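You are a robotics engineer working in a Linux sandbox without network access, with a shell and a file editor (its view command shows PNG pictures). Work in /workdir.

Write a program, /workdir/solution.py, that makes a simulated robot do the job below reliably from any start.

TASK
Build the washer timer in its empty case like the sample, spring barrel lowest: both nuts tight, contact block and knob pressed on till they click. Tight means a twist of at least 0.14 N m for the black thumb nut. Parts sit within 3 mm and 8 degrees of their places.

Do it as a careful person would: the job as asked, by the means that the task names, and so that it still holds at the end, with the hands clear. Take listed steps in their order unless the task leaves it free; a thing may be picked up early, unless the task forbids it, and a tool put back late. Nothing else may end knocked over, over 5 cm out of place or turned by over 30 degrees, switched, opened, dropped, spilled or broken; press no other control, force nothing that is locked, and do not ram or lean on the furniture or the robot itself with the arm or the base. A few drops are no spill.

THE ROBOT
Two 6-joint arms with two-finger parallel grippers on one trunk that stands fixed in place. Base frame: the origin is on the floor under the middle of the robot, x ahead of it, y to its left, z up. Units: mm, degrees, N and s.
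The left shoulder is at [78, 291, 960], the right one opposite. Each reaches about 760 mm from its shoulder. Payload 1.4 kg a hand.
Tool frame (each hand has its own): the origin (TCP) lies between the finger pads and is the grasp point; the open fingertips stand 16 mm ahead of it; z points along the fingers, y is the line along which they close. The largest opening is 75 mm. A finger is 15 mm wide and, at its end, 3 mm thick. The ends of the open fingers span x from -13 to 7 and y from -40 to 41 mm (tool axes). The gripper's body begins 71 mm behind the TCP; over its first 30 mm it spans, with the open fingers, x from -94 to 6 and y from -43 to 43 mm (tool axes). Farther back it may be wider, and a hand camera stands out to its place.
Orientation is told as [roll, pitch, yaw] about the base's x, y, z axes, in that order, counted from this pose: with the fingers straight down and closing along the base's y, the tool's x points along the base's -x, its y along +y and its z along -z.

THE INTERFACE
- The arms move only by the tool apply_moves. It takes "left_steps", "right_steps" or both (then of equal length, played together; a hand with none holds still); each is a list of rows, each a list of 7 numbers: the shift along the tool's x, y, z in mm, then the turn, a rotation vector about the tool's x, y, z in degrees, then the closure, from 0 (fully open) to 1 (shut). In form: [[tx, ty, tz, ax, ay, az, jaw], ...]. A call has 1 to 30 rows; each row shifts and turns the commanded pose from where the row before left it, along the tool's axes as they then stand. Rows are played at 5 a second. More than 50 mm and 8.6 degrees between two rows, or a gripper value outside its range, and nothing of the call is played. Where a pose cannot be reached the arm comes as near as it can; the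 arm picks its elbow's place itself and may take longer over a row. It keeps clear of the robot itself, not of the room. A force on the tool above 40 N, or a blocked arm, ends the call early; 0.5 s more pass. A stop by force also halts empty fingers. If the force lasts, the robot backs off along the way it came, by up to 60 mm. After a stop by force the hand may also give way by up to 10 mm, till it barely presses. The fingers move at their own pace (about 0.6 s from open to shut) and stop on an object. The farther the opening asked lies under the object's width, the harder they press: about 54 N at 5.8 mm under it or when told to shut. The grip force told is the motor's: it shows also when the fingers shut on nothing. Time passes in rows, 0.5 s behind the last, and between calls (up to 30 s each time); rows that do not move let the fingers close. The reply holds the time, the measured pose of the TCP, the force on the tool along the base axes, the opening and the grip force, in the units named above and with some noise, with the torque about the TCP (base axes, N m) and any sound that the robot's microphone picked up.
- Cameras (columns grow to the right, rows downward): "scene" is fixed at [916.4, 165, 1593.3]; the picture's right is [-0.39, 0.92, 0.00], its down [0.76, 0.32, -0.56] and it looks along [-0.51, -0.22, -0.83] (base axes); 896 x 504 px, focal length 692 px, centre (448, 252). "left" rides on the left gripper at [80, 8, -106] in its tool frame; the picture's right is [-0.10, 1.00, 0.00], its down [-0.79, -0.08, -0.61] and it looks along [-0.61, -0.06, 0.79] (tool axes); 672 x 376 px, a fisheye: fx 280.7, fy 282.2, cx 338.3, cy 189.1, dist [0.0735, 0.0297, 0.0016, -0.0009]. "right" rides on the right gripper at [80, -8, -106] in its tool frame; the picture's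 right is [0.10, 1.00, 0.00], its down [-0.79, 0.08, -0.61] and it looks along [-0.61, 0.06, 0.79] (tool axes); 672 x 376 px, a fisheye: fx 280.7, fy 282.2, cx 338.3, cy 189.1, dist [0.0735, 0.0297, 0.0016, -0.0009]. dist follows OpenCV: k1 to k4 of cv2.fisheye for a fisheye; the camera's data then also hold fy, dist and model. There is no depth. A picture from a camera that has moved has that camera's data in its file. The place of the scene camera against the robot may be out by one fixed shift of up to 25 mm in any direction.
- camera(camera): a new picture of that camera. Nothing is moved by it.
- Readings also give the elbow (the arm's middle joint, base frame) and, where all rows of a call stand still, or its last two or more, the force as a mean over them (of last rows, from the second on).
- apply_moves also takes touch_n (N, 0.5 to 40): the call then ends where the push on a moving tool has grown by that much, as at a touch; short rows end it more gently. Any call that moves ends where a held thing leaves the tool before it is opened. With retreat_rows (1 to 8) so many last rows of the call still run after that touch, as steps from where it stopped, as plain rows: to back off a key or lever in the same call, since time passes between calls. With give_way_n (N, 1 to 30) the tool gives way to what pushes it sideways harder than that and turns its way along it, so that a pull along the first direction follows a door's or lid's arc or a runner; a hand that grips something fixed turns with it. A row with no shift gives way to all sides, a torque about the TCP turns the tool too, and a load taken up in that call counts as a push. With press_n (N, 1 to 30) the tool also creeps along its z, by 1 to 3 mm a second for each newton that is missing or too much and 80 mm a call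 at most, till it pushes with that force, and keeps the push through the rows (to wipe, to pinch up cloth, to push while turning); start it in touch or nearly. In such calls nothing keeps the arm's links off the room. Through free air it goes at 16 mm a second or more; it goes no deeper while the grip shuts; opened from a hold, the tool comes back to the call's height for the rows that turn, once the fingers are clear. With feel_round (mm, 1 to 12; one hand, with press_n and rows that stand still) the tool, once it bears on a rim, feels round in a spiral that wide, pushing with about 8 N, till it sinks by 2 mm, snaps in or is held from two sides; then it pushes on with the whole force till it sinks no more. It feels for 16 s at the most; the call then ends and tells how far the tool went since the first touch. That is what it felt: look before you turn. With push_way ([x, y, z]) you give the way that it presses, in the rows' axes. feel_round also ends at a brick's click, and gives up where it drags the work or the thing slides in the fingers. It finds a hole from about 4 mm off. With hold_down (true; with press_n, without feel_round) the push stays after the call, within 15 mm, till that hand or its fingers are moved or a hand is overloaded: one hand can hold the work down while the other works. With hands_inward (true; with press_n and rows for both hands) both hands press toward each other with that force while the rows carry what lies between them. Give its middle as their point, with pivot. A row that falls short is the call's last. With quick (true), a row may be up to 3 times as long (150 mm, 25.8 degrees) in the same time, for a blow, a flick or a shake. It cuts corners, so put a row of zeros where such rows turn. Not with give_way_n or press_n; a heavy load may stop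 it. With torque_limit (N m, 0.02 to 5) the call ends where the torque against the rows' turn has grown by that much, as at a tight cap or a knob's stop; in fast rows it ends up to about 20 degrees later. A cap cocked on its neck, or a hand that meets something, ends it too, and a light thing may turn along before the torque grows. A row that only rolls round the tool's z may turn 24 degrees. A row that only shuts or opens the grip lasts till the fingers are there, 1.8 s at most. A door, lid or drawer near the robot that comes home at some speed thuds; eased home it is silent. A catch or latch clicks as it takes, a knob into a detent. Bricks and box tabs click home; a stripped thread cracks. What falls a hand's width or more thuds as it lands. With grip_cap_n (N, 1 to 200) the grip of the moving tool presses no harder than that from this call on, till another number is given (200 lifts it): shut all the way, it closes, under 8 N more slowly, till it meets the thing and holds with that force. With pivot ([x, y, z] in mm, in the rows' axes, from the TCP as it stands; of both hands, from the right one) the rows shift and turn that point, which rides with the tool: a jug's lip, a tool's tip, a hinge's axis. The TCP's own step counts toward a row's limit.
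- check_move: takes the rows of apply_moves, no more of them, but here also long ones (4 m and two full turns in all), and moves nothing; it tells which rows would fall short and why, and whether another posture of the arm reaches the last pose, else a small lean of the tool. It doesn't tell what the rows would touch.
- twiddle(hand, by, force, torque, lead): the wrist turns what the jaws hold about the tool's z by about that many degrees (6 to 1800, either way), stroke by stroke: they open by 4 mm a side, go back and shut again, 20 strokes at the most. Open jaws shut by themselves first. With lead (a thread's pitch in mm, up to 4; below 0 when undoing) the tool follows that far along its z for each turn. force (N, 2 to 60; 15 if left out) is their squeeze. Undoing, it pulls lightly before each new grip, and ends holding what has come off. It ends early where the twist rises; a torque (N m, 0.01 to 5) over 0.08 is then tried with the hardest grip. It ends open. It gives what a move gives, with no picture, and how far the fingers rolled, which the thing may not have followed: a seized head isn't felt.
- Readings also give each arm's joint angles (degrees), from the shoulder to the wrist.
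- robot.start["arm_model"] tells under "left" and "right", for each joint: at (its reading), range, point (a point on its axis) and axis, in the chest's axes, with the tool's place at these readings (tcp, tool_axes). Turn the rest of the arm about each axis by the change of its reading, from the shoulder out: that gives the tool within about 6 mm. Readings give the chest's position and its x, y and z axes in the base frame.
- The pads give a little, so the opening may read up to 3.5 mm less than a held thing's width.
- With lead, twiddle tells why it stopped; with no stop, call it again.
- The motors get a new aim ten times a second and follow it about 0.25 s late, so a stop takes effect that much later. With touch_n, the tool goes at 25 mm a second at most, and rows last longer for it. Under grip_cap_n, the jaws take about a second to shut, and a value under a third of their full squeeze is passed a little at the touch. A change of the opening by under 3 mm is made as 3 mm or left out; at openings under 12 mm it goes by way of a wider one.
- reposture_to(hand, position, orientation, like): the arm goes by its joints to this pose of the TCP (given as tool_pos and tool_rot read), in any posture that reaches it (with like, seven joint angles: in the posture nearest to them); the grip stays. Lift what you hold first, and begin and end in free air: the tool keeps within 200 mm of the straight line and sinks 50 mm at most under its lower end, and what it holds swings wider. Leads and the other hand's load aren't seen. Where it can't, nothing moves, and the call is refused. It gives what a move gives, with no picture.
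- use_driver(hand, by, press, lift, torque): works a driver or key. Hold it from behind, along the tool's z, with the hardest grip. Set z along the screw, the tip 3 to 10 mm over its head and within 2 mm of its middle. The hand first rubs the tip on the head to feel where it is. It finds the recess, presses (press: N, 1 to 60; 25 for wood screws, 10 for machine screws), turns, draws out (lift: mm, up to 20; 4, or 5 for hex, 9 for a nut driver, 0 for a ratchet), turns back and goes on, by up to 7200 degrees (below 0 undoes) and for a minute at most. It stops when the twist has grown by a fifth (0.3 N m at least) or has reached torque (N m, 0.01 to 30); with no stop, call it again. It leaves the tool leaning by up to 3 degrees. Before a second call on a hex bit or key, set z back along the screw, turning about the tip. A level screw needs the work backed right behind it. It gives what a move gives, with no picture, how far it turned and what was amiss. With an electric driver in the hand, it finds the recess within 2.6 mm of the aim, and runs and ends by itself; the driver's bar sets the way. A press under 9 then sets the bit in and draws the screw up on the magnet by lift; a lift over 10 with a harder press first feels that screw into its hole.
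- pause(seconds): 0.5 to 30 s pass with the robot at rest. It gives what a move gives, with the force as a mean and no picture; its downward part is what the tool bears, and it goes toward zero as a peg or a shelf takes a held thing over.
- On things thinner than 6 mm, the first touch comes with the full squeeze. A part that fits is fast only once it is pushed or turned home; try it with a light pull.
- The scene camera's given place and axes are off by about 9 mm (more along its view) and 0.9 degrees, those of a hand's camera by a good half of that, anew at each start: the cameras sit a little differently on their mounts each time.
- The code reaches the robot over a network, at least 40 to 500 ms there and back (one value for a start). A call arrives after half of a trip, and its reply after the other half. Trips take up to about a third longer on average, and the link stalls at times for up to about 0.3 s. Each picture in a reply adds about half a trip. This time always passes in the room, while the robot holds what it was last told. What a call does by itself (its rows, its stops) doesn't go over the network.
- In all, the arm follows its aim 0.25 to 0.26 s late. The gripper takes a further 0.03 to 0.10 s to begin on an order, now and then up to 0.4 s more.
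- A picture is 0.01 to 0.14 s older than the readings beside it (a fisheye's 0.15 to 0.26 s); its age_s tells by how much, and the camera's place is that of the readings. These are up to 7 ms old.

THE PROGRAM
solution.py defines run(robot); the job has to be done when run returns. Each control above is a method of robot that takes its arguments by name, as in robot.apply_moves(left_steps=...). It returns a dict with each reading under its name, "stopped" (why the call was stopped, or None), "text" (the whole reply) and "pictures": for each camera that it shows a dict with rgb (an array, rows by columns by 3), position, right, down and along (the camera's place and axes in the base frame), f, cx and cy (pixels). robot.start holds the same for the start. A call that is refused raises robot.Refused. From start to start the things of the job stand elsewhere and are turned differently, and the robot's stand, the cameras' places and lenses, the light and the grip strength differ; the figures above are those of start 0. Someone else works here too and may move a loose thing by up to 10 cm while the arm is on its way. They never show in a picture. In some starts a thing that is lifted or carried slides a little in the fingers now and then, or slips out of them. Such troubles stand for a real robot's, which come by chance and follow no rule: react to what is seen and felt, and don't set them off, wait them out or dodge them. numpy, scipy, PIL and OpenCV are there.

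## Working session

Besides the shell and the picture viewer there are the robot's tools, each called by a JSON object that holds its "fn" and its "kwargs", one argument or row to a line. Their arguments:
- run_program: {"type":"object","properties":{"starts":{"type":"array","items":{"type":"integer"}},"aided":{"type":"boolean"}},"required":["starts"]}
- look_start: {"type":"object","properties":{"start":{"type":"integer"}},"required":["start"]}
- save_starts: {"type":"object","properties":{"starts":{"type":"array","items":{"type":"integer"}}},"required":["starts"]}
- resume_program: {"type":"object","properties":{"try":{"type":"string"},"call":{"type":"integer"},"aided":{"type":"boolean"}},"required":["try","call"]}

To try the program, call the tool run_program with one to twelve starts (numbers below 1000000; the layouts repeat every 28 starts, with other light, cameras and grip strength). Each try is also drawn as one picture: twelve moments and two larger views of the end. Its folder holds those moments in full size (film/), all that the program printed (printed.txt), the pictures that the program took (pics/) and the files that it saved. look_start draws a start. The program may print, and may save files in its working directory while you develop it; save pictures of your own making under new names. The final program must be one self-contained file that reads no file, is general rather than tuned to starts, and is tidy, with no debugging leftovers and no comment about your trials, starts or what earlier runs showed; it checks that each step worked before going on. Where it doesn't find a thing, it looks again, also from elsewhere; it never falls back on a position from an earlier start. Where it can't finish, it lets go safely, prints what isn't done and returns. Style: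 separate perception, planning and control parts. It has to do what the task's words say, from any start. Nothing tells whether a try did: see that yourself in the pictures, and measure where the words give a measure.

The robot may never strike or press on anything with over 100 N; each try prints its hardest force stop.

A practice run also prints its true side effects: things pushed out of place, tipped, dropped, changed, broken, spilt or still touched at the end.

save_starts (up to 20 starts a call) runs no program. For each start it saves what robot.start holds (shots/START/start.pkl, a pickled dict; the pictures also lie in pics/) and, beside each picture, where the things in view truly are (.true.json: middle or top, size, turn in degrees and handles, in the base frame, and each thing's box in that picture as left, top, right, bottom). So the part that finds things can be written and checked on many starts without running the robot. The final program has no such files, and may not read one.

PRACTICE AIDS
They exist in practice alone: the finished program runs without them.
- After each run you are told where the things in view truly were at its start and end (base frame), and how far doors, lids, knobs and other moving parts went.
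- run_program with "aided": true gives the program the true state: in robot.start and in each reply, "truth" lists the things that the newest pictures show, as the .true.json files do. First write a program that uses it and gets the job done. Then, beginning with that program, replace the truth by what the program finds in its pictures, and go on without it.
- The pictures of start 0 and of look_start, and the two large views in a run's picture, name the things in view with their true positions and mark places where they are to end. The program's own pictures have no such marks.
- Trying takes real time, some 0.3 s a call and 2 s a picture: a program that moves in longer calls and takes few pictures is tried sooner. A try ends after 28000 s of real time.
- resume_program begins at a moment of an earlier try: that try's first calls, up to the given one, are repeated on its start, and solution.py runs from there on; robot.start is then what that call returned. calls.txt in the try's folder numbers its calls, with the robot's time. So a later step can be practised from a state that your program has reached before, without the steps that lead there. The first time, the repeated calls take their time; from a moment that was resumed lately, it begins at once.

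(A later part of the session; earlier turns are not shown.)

```bash
cd /workdir; cat src/50_arm.py; cat src/35_planning.py
```

```text
# ======================================================================================
# Control: one arm with its gripper and camera
# ======================================================================================

class Trouble(Exception):
    """A step did not go as planned."""


def read_pose(reply, side):
    axes = Rotation.from_euler("xyz", reply[f"{side}_tool_rot"], degrees=True).as_matrix()
    return frame(axes @ FINGERS_DOWN, reply[f"{side}_tool_pos"])


class Arm:
    """Moves an arm through the friction of its joints.

    A joint trails its aim by a lag that depends on the way it runs and on its load. The aims are set that
    much ahead, and the lags are learnt from where the joints come to rest.
    """
    LAG = np.array([0.6, 0.15, 0.62, 0.74, 0.85, 0.82])
    LAG_PER_LOAD = np.array([0, 1.1, 0.37, 1.7, 0, 0])
    SAG_PER_LOAD = np.array([0, 0.2, 0.15, 0, 0, 0])
    FLEX = np.array([0.08, 0.07, 0.04, 0.15, 0.08, 0.13])     # reading ahead of the link, per degree of lag
    PLAY = np.array([0.17, 0, 0, 0, 0.08, 0])                 # the same, by backlash

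    def __init__(self, robot, side):
        start = robot.start
        self.robot, self.side = robot, side
        self.chain = Chain(start["arm_model"][side], np.round(start["chest position"], -1))
        self.model = None
        self.told_mount = inverse(read_pose(start, side)) @ Picture(start["pictures"][side]).told
        self.mount = self.told_mount
        self.lag = np.array([-self.LAG, self.LAG])
        self.closure = 0.0
        self.aim = None
        self.clicked = False    # the last sound of a push fit was that of going home
        self._read(start)

    # -- readings

    def _set_joints(self, read):
        lag = np.zeros(6) if self.aim is None else self.aim - read
        self.read_joints = read
        self.joints = read - self.FLEX * lag - self.PLAY * np.tanh(lag / 0.12)

    def _read(self, reply):
        self._set_joints(self.chain.solve(read_pose(reply, self.side)))
        self.reply, self.opening = reply, reply[f"{self.side}_width"]
        for sound in re.findall(r"\b(snap|click|pop)", reply["text"].partition("heard:")[2].partition("\n")[0]):
            self.clicked = sound != "pop"

    @property
    def tool(self):
        return self.model.tool(self.joints)

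    def slack(self):
        """By how many millimetres more the tool's height is unsure; a stretched elbow does not keep to its aim."""
        return float(np.clip(38 - self.joints[ELBOW], 0, 12))

    def miss(self, goal, point=FINGERTIP):
        """From a point of the tool to where it would be at the goal."""
        return moved(goal, point) - moved(self.tool, point)

    # -- commands

    def _ask(self, control, **arguments):
        try:
            return getattr(self.robot, control)(**arguments)
        except self.robot.Refused as refusal:
            raise Trouble(f"the {self.side} arm refuses: {refusal}") from refusal

    def _rows(self, aims):
        poses = self.chain.pose(np.vstack([self.aim, aims]))
        return step_of(inverse(poses[:-1]) @ poses[1:])

    def _cut(self, aims, longest):
        """The aims with more put in between wherever a row would be too long."""
        for _ in range(4):
            rows = self._rows(aims)
            cuts = 1 + (np.maximum(length(rows[:, :3]) / 48, length(rows[:, 3:]) / 8.3) / longest).astype(int)
            aims = np.vstack([np.linspace(a, b, n + 1)[1:] for a, b, n in zip([self.aim, *aims], aims, cuts)])
        return aims

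    def send(self, steps, aim, **options):
        """Plays steps of the commanded pose, which end at the aim (None if that is not known)."""
        rows = [[*map(float, step), self.closure] for step in steps]
        reply = self._ask("apply_moves", **{f"{self.side}_steps": rows}, **options)
        self.aim = None if reply["stopped"] or "out of reach" in reply["text"] else aim
        self._read(reply)
        return self.aim is not None

    def play(self, aims, **options):
        """Commands a list of joint aims; tells whether all were played."""
        aims = self._cut(np.array(aims), 3 if options.get("quick") else 1)
        batches = (aims[k:k + 30] for k in range(0, len(aims), 30))
        return all(self.send(self._rows(batch), batch[-1], **options) for batch in batches)

    def lags(self, joints):
        """The lags of the joints in a posture, as they run backwards and as they run forwards."""
        load = self.chain.loads(joints)
        return self.lag + self.SAG_PER_LOAD * load + np.outer((-1, 1), self.LAG_PER_LOAD * np.abs(load))

    def take_command(self):
        """Sets the aim to where the arm stands, if it is not known."""
        if self.aim is None:
            aim = self.joints + self.lags(self.joints).mean(0)
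            pose = self.chain.pose(aim)
            angles = Rotation.from_matrix(pose[:3, :3] @ FINGERS_DOWN).as_euler("xyz", degrees=True)
            reply = self._ask("reposture_to", hand=self.side, position=pose[:3, 3].tolist(),
                              orientation=angles.tolist(), like=np.insert(aim, 2, 0).tolist())
            self.aim = aim
            self._read(reply)

    def aims_for(self, path):
        """The aims that run the joints along a path, and the way in which each joint runs last."""
        self.take_command()
        aims, before, way = [], self.joints, np.zeros(6)
        lag = np.clip(self.aim - self.joints, *self.lags(self.joints))
        for joints in path:
            running = np.abs(joints - before) > 0.03
            way = np.where(running, np.sign(joints - before), way)
            lag = np.where(running, np.where(way < 0, *self.lags(joints)), lag)
            if not aims and np.abs(before + lag - self.aim).max() > 0.3:
                aims.append(before + lag)
            aims.append(joints + lag)
            before = np.where(running, joints, before)
        return np.array(aims), way

    def follow(self, path, free=True, **options):
        """Runs the joints along a path; free says that nothing should be in the way."""
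        path = np.clip(path, *(self.chain.limits + (2.5, -2.5)).T)
        for _ in range(3):
            start, (aims, way) = self.joints, self.aims_for(path)
            done = self.play([*aims, aims[-1]], **options)
            short = path[-1] - self.joints
            if not free:
                return done
            if self.slack():
                short -= short[ELBOW] * UNFOLDING
                way *= ~PITCHING
            if done and np.abs(short).max() < 2.5:
                lesson = np.clip(short, -0.6, 0.6) * (way * (path[-1] - start) > 0.6)
                self.lag += lesson * np.where([way < 0, way > 0], 0.4, 0.1)
                return True
            note("  short", short)  #DBG
            self.aim = None
            if self.reply["stopped"]:
                break
            path = path[length(path - self.joints).argmin():]
        raise Trouble(f"the {self.side} arm did not get where it was sent")

    def line(self, goal, pace):
        """Joints along the straight way to a tool pose, slowing down towards its end."""
        step = step_of(inverse(self.tool) @ goal)
        count = int(np.ceil(max(length(step[:3]), 4 * length(step[3:])) / pace)) + 1
        share = 1 - np.linspace(1, 0, count + 1)[1:] ** 1.4
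        return self.model.joints_for(between(self.tool, goal, share))

    def glide(self, goal, pace=12.0, **options):
        return self.follow(self.line(goal, pace), **options)

    def lift(self, height, **options):
        """Goes straight up with the three joints that cannot sway the hand sideways."""
        path = self.line(raised(self.tool, height), pace=15)
        self.follow(np.where(PITCHING, path, self.joints), **options)

    def swing(self, joints, rise=None):
        """Goes to a posture through free air; rise tells for tool poses how much higher they have to be."""
        count = int(np.ceil(np.abs(joints - self.joints).max() / 5.5)) + 2
        share = (1 - np.cos(np.linspace(0, np.pi, count + 1)[1:, None])) / 2
        path = self.joints + share * (joints - self.joints)
        if rise is not None:
            apart = np.abs(np.arange(count) - np.arange(count)[:, None])
            for _ in range(2):
                tools = self.model.tool(path)
                lever = length((tools[:, :3, 3] - self.model.shoulder_at)[:, :2])
                path[:, SHOULDER] -= np.degrees((rise(tools) - 15 * np.maximum(apart - 1, 0)).max(1) / lever)
        self.follow(np.vstack([path, joints]))

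    def rates(self, point):
        """How a point of the tool moves per degree of each joint, one row a joint."""
        poses = self.model.tool(self.joints + np.vstack([np.zeros(6), 0.01 * np.eye(6)]))
        places = moved(poses, [point])[:, 0]
        return (places[1:] - places[0]) / 0.01

    def downward(self):
        """The steps of the joints that lower the tool by a millimetre."""
        here, lower = self.model.joints_for(raised(self.tool, np.array([[0], [-1]])))
        return (lower - here) * PITCHING

    def deepen(self, depth):
        """Goes on downwards from the last aim."""
        self.take_command()
        self.play(self.aim + np.outer([depth / 2, depth, depth], self.downward()))

    def settle(self, point, height):
        """Goes on downwards where a point of the tool has stopped short of a height."""
        for _ in range(2):
            over = moved(self.tool, point)[2] - height
            if over > 1.2:
                note(f"  deepen {over:.1f}")  #DBG
                self.deepen(min(over + 0.5, 6))

    def dip(self, point, target, depth, may_roll=False):
        """Brings a point of the tool to a target close by and then straight down.

        The base joint is too coarse for this, so the wrist makes the sideways step.
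        """
        rates, miss = self.rates(point), target - moved(self.tool, point)
        axes = self.chain.walk(self.joints)[1] @ self.model.stand[:3, :3].T
        across = axes[SHOULDER]
        used = [1, 2, 3]
        if may_roll and abs(rates[5] @ across) > max(0.35, abs(miss @ across) / 5):
            used.append(5)
        elif abs(miss @ across) > 0.5:
            used.append(4)
        over, down = np.zeros(6), self.downward()
        over[used] = (*miss, 0) @ np.linalg.pinv(np.c_[rates, axes @ across][used])
        path = [over * (share, share, share, share, 1, 1) for share in (0.3, 0.7)]
        path += [over + down * step for step in np.linspace(0, depth, 2 + int(depth / 2.5))]
        self.follow(self.joints + path, free=False)

    def load(self, point, force):
        """The lags with which the joints press a point of the tool with a force."""
        return np.degrees(self.rates(point) @ force) / STIFFNESS * (1 + self.FLEX)

    def choose_opening(self, opening):
        """Sets the opening that the fingers take during the next move."""
        self.closure = float(np.clip(1 - opening / FULL_OPENING, 0, 1))

    def set_opening(self, opening, **options):
        self.choose_opening(opening)
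        self.send(np.zeros((1, 6)), self.aim, **options)

    # -- the camera

    def snap(self):
        """A picture of the hand's camera."""
        picture = Picture(self.robot.camera(camera=self.side)["pictures"][self.side])
        self._set_joints(self.chain.solve(picture.told @ inverse(self.told_mount)))
        picture.joints, picture.opening = self.joints, self.opening
        return picture

    def pose_picture(self, picture):
        picture.pose = self.model.tool(picture.joints) @ self.mount
        picture.hidden[:] = 0
        picture.hide_hand(self.mount, picture.opening)

    def camera_doubt(self, joints):
        to_camera = adjoint(inverse(self.mount))
        return to_camera @ self.model.doubt_at(joints) @ to_camera.T

    def learn(self, picture, fit, jolt=0.0):
        to_camera = adjoint(inverse(self.mount))
        information = to_camera.T @ fit.information @ to_camera
        self.model.learn(picture.joints, fit.pose @ inverse(self.mount), information, jolt)
        picture.pose = self.model.tool(picture.joints) @ self.mount



# ======================================================================================
# Planning: room for the hand, grips and routes
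# ======================================================================================

class Relief:
    """The heights of the things on the table, each widened by several margins."""
    MARGINS = (1.5, 3, 5, 8, 22)
    CRAMP = np.array([np.inf, 5, 2, 0.7, 0, 0])     # the cost of keeping only so many of the margins
    CORNER, SIZE = np.array([-400, -500]), np.array([700, 1200])
    CLUTTER = Solid([(130, 300, -500, 700, 0, 35, "unknown")])

    def __init__(self, bodies, part=None):
        """The pin or shaft that goes through the part is left out."""
        height = np.full(self.SIZE[::-1], -20, np.float32)
        hulls = [moved(pose, hull) for solid, pose in (*bodies, (self.CLUTTER, HERE)) if solid is not TRUNK
                 for hull in solid.hulls()]
        for hull in sorted(hulls, key=lambda points: points[:, 2].max()):
            if hull[:, 2].max() > 0.5:
                cv2.fillConvexPoly(height, cv2.convexHull(self._cells(hull)), float(hull[:, 2].max()))
        if part is not None and part.round:
            cv2.circle(height, self._cells(part.seat[:3, 3]).tolist(), int(part.widths[0] / 2 - 1), -20, -1)
        discs = (cv2.getStructuringElement(cv2.MORPH_ELLIPSE, (2 * int(m) + 1,) * 2) for m in self.MARGINS)
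        self.layers = np.stack([cv2.dilate(height, disc) for disc in discs], -1)
        self.layers[..., -1] = np.maximum(self.layers[..., -1], 12)

    def _cells(self, points):
        return np.clip(np.round(points[..., :2]) - self.CORNER, 0, self.SIZE - 1).astype(np.int32)

    def depths(self, points):
        """How deep a set of points lies in the things, for each margin."""
        cells = self._cells(points)
        return (self.layers[cells[..., 1], cells[..., 0]] - points[..., 2:].astype(np.float32)).max(-2)

    def cramp(self, points):
        return self.CRAMP[(self.depths(points) < -1).sum(-1)]

    def rise(self, points):
        """How far a set of points has to be raised to move sideways freely."""
        return np.maximum(self.depths(points)[..., -1] + 8, 0)


TRUNK_ROOM = 10.0


def trunk_gap(points):
    """How near a set of points in the base frame comes to the trunk."""
    return length(points - np.clip(points, *TRUNK.boxes[0].T)).min(-1)


def overhang(points):
    """How far a set of points in the base frame has to go forward before it can rise past the trunk."""
    front, side, top = TRUNK.boxes[0, :, 1] + TRUNK_ROOM
    under = (np.abs(points[..., 1]) < side) & (points[..., 2] < top)
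    return np.maximum((front + TRUNK_ROOM - points[..., 0]) * under, 0).max(-1)


def way_out(model, points):
    """The shift that takes a set of points from under the trunk."""
    return overhang(moved(inverse(model.base()), points))[..., None] * model.base()[:3, 0]


def trunk_costs(model, tools, hand):
    """What the trunk adds to the cost of bringing the hand down to each tool pose."""
    tools = inverse(model.base()) @ tools
    costs, near = np.zeros(len(tools)), np.flatnonzero(tools[:, 0, 3] < 400)
    points = moved(tools[near], hand[near])
    out = overhang(points)[:, None, None]
    gap = np.min([trunk_gap(points + out * (share, 0, 0) + height * UP)
                  for share, height in ((0, 0), (0, 20), (0.5, 35))], 0)
    hidden = trunk_gap(moved(raised(tools[near], 15), np.linspace(CAMERA_AT, FINGERTIP, 12)))
    costs[near] = np.where(gap < TRUNK_ROOM, np.inf, (np.maximum(25 - gap, 0) / 10) ** 2)
    costs[near] += out[:, 0, 0] / 30 + np.maximum(12 - hidden, 0) / 6
    return costs


def strain(model, tools):
    """The cost of the arm's posture at tool poses; inf where it cannot or should not go."""
    joints = model.joints_for(tools, rounds=2)
    elbow = joints[..., ELBOW] + min(model.state[model.OFFSET][ELBOW], 0)
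    spare = np.minimum(joints - model.chain.limits[:, 0], model.chain.limits[:, 1] - joints).min(-1)
    outriggers = moved(inverse(model.base()) @ tools, [CAMERA_AT, (-44, 0, -166), (-94, 0, -90)])
    off_arms = (outriggers[..., 0] > 150).all(-1)
    cost = (np.maximum(48 - elbow, 0) / 10) ** 2 + (np.maximum(15 - spare, 0) / 8) ** 2
    cost += ((joints[..., 4] - 90) / 50) ** 2 + 10 * (elbow < 28)
    return np.where((elbow > 23) & (elbow < 150) & (spare > 5) & off_arms, cost, np.inf)


def softness(model, tools):
    """How far the commanded pose has to lie off each tool pose to press downwards with a newton."""
    pose, axes, points = model.chain.walk(model.joints_for(tools, rounds=1))
    rates = np.cross(axes, pose[..., None, :3, 3] - points)
    return length(np.sum(rates * np.radians(rates[..., 2] / STIFFNESS)[..., None], -2))


def above_ground(tools, hand):
    """The tool poses, raised where the hand would reach into the mat or the table."""
    lowest = np.sum(tools[..., None, 2, :3] * hand, -1).min(-1) + tools[..., 2, 3]
    return shifted(tools, np.maximum(ground_at(tools[..., :3, 3]) + 0.2 - lowest, 0)[..., None] * UP)


def pose_costs(model, tools, openings, relief):
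    """What it costs to bring the hand down to each tool pose; inf where that cannot be done."""
    flat, openings = tools.reshape(-1, 4, 4), np.broadcast_to(openings, tools.shape[:-2]).ravel()
    costs = np.full(len(flat), np.inf)
    steep = np.flatnonzero((flat[:, 2, 2] < -0.55) & (np.abs(flat[:, 2, 1]) < 0.4))
    for k in np.array_split(steep, len(steep) // 600 + 1):
        cost = strain(model, flat[k])
        k, cost = k[np.isfinite(cost)], cost[np.isfinite(cost)]
        if len(k):
            hand = hand_points(openings[k])
            low = above_ground(flat[k], hand)
            points = moved(low, hand)
            high = shifted(low, np.maximum(relief.rise(points), 30)[:, None] * UP + way_out(model, points))
            tilt = np.degrees(np.arcsin(-low[:, 2, 0]))
            cost = np.maximum(cost, strain(model, high)) + relief.cramp(points) + ((tilt - 10) / 28) ** 2
            cost += (np.maximum(18 - points[:, SHUT_HAND[:, 3] == 0, 2].min(1), 0) / 10) ** 2
            cost += trunk_costs(model, low, hand)
            costs[k] = np.where(low[:, 2, 3] - flat[k, 2, 3] < 4, cost, np.inf)
    return costs.reshape(tools.shape[:-2])


@dataclass
class Transfer:
    """One arm takes a part with one grip and puts it somewhere."""
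    side: str
    grip: np.ndarray        # the tool in the part's frame
    width: float            # of the part, between the fingers
    room: float             # how much wider the fingers open around it
    start: np.ndarray       # the part's poses
    end: np.ndarray
    final: bool             # the end is the part's seat
    cost: float             # of the whole route


TRANSFER_COST = 3.0
ASKEW_COST = 8.0    # a part that is taken askew sits askew in the fingers
FINGER_ROOM, LEAST_ROOM = 12.0, 4.5
SOFT_ARM = 6.0      # mm per N; an arm that gives much more counts as blocked before a push fit clicks
WEDGING = -2.0      # a finger that goes into a narrow gap shoves the part aside
WEDGING_COST = 6.0


def turns_of(part, step):
    return upright(np.zeros(3), np.arange(0.0, 360, step if part.round else 360))


def grip_costs(part, places, models, relief, room=FINGER_ROOM, step=10):
    """The costs of holding a part, by place, arm, turn and grip."""
    tools = places[:, None, None] @ turns_of(part, step)[:, None] @ part.grips
    return np.stack([pose_costs(model, tools, part.widths + room, relief) for model in models.values()], 1)


def is_hemmed_in(part, models, relief):
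    return grip_costs(part, part.pose[None], models, relief).min() > 7


def resting_places(part, relief):
    """Poses in which a part can be put down on the mat between two transfers."""
    grid = ground_grid((-140, -130), (50, 270), 10).reshape(-1, 3)
    spots = []
    for spot in grid[relief.depths(grid[:, None] + 36 * ALL_ROUND[:, :3, 0] * np.tile([1, 0.5], 18)[:, None])[:, 3] < 0]:
        if all(length(spot - other) > 45 for other in spots):
            spots.append(spot)
    spots = upright(np.reshape(spots, (-1, 3)))
    if part.round:
        return spots
    stances = [LYING, LEANING] if part.kind == "block" else [HERE]
    places = (spots[:, None, None] @ ALL_ROUND[::2, None] @ np.array(stances)).reshape(-1, 4, 4)
    outline = moved(places, part.solid.points[::4])
    return places[(relief.depths(outline)[:, 3] < 0) & (ground_at(outline) == 0).all(-1)]


def plan_transfer(part, models, relief, shunned=(), room=FINGER_ROOM, aside=False):
    """The first transfer of the cheapest route of a part to its seat; None if there is no route.

    models holds the ArmModel of each side; shunned lists earlier transfers that went wrong; aside asks
    for a route by way of a resting place.
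    """
    step = 10 if room == FINGER_ROOM else 5
    sides, turns, places = list(models), turns_of(part, step), np.array([part.pose, part.seat])
    costs = grip_costs(part, places[:1], models, relief, room, step)
    if not np.isfinite(costs.min()):
        return None
    costs = np.concatenate([costs, grip_costs(part, places[1:], models, relief, max(room, LEAST_ROOM), step)])
    if not part.round:
        square = np.abs(part.grips[:, :2, 1]).max(1) > 0.99
        awkward = (length(part.grips[:, :2, 3]) / 30) ** 2 + (part.kind == "block") * (part.grips[:, 2, 0] / 0.55) ** 4
        costs[1] += np.where(square, awkward, np.inf)
    if part.fastening == "click":
        tools = part.seat @ turns[:, None] @ part.grips
        costs[1] += [(softness(model, tools) / SOFT_ARM) ** 6 for model in models.values()]
    for transfer in shunned:
        for place, failed in enumerate((transfer.start, transfer.end)):
            off = step_of(inverse(failed @ transfer.grip) @ places[place] @ turns[:, None] @ part.grips)
            costs[place, sides.index(transfer.side)] += 2 * np.exp(-(length(off) / 25) ** 2)
    askew = lies_askew(part, part.pose)
    if aside or askew or costs.min(2).sum(0).min() > TRANSFER_COST + 2:
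        rests = resting_places(part, relief)
        rests = rests[length(step_of(inverse(part.pose) @ rests)) > 15]
        places = np.concatenate([places, rests])
        costs = np.concatenate([costs, grip_costs(part, rests, models, relief, step=step)])

    best = costs.min(2)
    to_go = np.where(np.arange(len(places)) == 1, 0, np.inf)
    for _ in range(3):
        onward = (best + to_go[:, None, None]).min(0)
        to_go = np.minimum(to_go, (best + onward).min((1, 2)) + TRANSFER_COST)
    totals = best[0] + best + to_go[:, None, None] + TRANSFER_COST
    totals[1] += ASKEW_COST * askew
    totals[:1 + aside] = np.inf
    if not np.isfinite(totals.min()):
        return None
    place, side, grip = np.unravel_index(totals.argmin(), totals.shape)
    start, end = (places[k] @ turns[costs[k, side, :, grip].argmin()] for k in (0, place))
    return Transfer(sides[side], part.grips[grip], part.widths[grip], max(room, LEAST_ROOM), start, end, place == 1,
                    totals.min() + WEDGING_COST * (room < 0))


@dataclass
class Pull:
    """One arm hooks a part from behind with its fingers a little open and draws it over the mat."""
    side: str
    opening: float
    hook: np.ndarray        # the tool behind the part
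    way: np.ndarray         # the shift of the part
    cost: float             # with the transfer that follows


HOOK_GAP = 6.0


def hooks(part, bearing, opening):
    """Tool poses in which the backs of the fingers can draw a part along a bearing, and how awkward each is."""
    grid = np.meshgrid(np.arange(15.0, 51, 5), np.arange(-20.0, 21, 10), np.arange(-16.0, 17, 8), (-0.5, 0, 0.5))
    tilt, skew, roll, aside = (values.ravel() for values in grid)
    corners = moved(part.pose, part.corners)
    tip = np.array([*corners.mean(0)[:2], 0.7 * corners[:, 2].min() + 0.3 * corners[:, 2].max()])
    facing = about_z(bearing + 180 + skew)
    forward, across = facing[:, :, 0], facing[:, :, 1]
    beyond = ((forward + np.outer(np.tan(np.radians(tilt)), UP)) @ (corners - tip).T).max(1)
    axes = facing @ turn(np.outer(roll, (1, 0, 0))) @ tool_axes(tilt, 0.0)
    tips = tip + beyond[:, None] * forward + opening * aside[:, None] * across
    return frame(axes, tips - axes @ FINGERTIP), (skew / 20) ** 2 + (roll / 12) ** 2 + 16 * np.abs(aside)


def plan_pull(part, models, relief, later):
    """The cheapest pull that brings a part to where a hand can take it among the later things, or None."""
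    middle = moved(part.pose, part.solid.middle)
    core = middle + 0.7 * (moved(part.pose, part.solid.points) - middle)
    opening = 0.7 * length(part.corners[:, :2]).max()
    stations, pulls = np.arange(-HOOK_GAP, 190, 9), []
    for bearing in np.arange(0.0, 360, 5):
        ways = stations[:, None] * about_z(bearing)[:, 0]
        ways = ways[:1 + np.cumprod(relief.depths(core + ways[1:, None])[:, 0] < 0).sum()]
        off_mat = np.cumsum((ground_at(core + ways[:, None]) < ground_at(middle)).any(-1)) > 0     # it may flip there
        tools, awkward = hooks(part, bearing, opening)
        tools = shifted(tools, ways[:, None])
        for side, model in models.items():
            usable = np.isfinite(pose_costs(model, tools[0], opening, relief))
            if len(ways) > 4 and usable.any():
                costs = np.maximum.accumulate(pose_costs(model, tools[:, usable], opening, relief)) + awkward[usable]
                costs += (stations[:len(ways)] / 80 + 10 * off_mat + 2.5 * TRANSFER_COST)[:, None]
                pulls += [Pull(side, opening, tools[0, usable][costs[k].argmin()], ways[k], costs[k].min())
                          for k in range(4, len(ways), 3)]
    pulls = sorted((pull for pull in pulls if np.isfinite(pull.cost)), key=lambda pull: pull.cost)[:40]
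    for pull in pulls:
        pull.cost += grip_costs(part, shifted(part.pose, pull.way)[None], models, later).min()
    return min((pull for pull in pulls if np.isfinite(pull.cost)), key=lambda pull: pull.cost, default=None)


def plan_move(part, models, relief, failed, later=None):
    """The next Transfer or Pull for a part, or None; given the relief of later things, it is only moved clear."""
    shunned, aside = [move for move in failed if isinstance(move, Transfer)], later is not None
    transfer = plan_transfer(part, models, relief, shunned, FINGER_ROOM, aside)
    if transfer is not None and len(failed) < 4 and not is_hemmed_in(part, models, relief):
        return transfer
    for room in (LEAST_ROOM, WEDGING):
        transfer = transfer or plan_transfer(part, models, relief, shunned, room, aside)
    pull = plan_pull(part, models, relief, later or relief) if part.pose[2, 3] < 7 else None
    moves = sorted(filter(None, (transfer, pull)), key=lambda move: move.cost)
    return moves[len(failed) // 2 % len(moves)] if moves else None


@dataclass
class Strokes:
    """How an arm turns a nut: with one grip, from the first heading down to the last."""
    side: str
    seat: np.ndarray
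    grip: np.ndarray
    first: float
    last: float

    def tools(self, headings):
        return turned(self.seat, headings) @ self.grip

    def arc(self, start, end):
        return self.tools(np.linspace(start, end, int(abs(end - start) / 14) + 2))

    def heading_of(self, tool):
        middle = (self.first + self.last) / 2
        return middle + wrapped(yaw_of(level_axes(tool)) - middle)


def plan_strokes(nut, models, relief):
    """The longest strokes that an arm can make on a nut on its stud; None if there are none."""
    headings = np.arange(-360.0, 360, 5)
    grips = pinches(4)
    tools = turned(nut.seat, headings)[:, None] @ grips
    best, strokes = 0, None
    for side, model in models.items():
        costs = pose_costs(model, tools, nut.widths[0] + FINGER_ROOM, relief)
        for grip, cost in zip(grips, costs.T):
            for steps in range(6, 37, 2):
                worst = np.lib.stride_tricks.sliding_window_view(cost, steps + 1).max(1)
                worth = steps / (worst.min() + 4)
                if worth > best:
                    last = headings[worst.argmin()]
                    best, strokes = worth, Strokes(side, nut.seat, grip, last + 5 * steps, last)
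    return strokes


def plan_view(model, mount, bodies, target, distance, elevation, swing=0.0):
    """A tool pose whose camera looks at a target as nearly as the arm allows from a distance and an elevation;
    swing turns the line of sight away from that from the shoulder."""
    bearing = np.degrees(np.arctan2(*(target - model.shoulder_at)[1::-1])) + swing
    changes = np.stack(np.meshgrid(np.arange(-40, 301, 20), np.arange(-30, 31, 5), np.arange(-60, 61, 10)), -1)
    farther, steeper, aside = changes.reshape(-1, 3).T
    sight = mount[:3, :3] @ turn((13, 0, 0)) @ UP      # passes over the fingertips
    axes = tool_axes(np.degrees(np.arcsin(sight[2])) - elevation - steeper, bearing + aside)
    eyes = target - (distance + farther)[:, None] * (axes @ sight)
    tools = frame(axes, eyes - axes @ mount[:3, 3])
    to_base, relief, hand = inverse(model.base()), Relief(bodies), hand_points(FULL_OPENING)
    costs = strain(model, tools) + (farther / 50) ** 2 + (steeper / 10) ** 2 + (aside / 20) ** 2
    costs += (np.maximum(TRUNK.boxes[0, 0, 1] + 40 - moved(to_base, eyes)[:, 0], 0) / 12) ** 2
    usable = (k for k in np.argsort(costs)[:np.isfinite(costs).sum()]
              if not relief.rise(moved(raised(tools[k], -25), hand)) and trunk_gap(moved(to_base @ tools[k], hand)) > 25)
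    for k in usable:
        if cast(bodies, eyes[k], unit(target - eyes[k])[None])[0][0] > length(target - eyes[k]) - 35:
            return tools[k]
    return None
```

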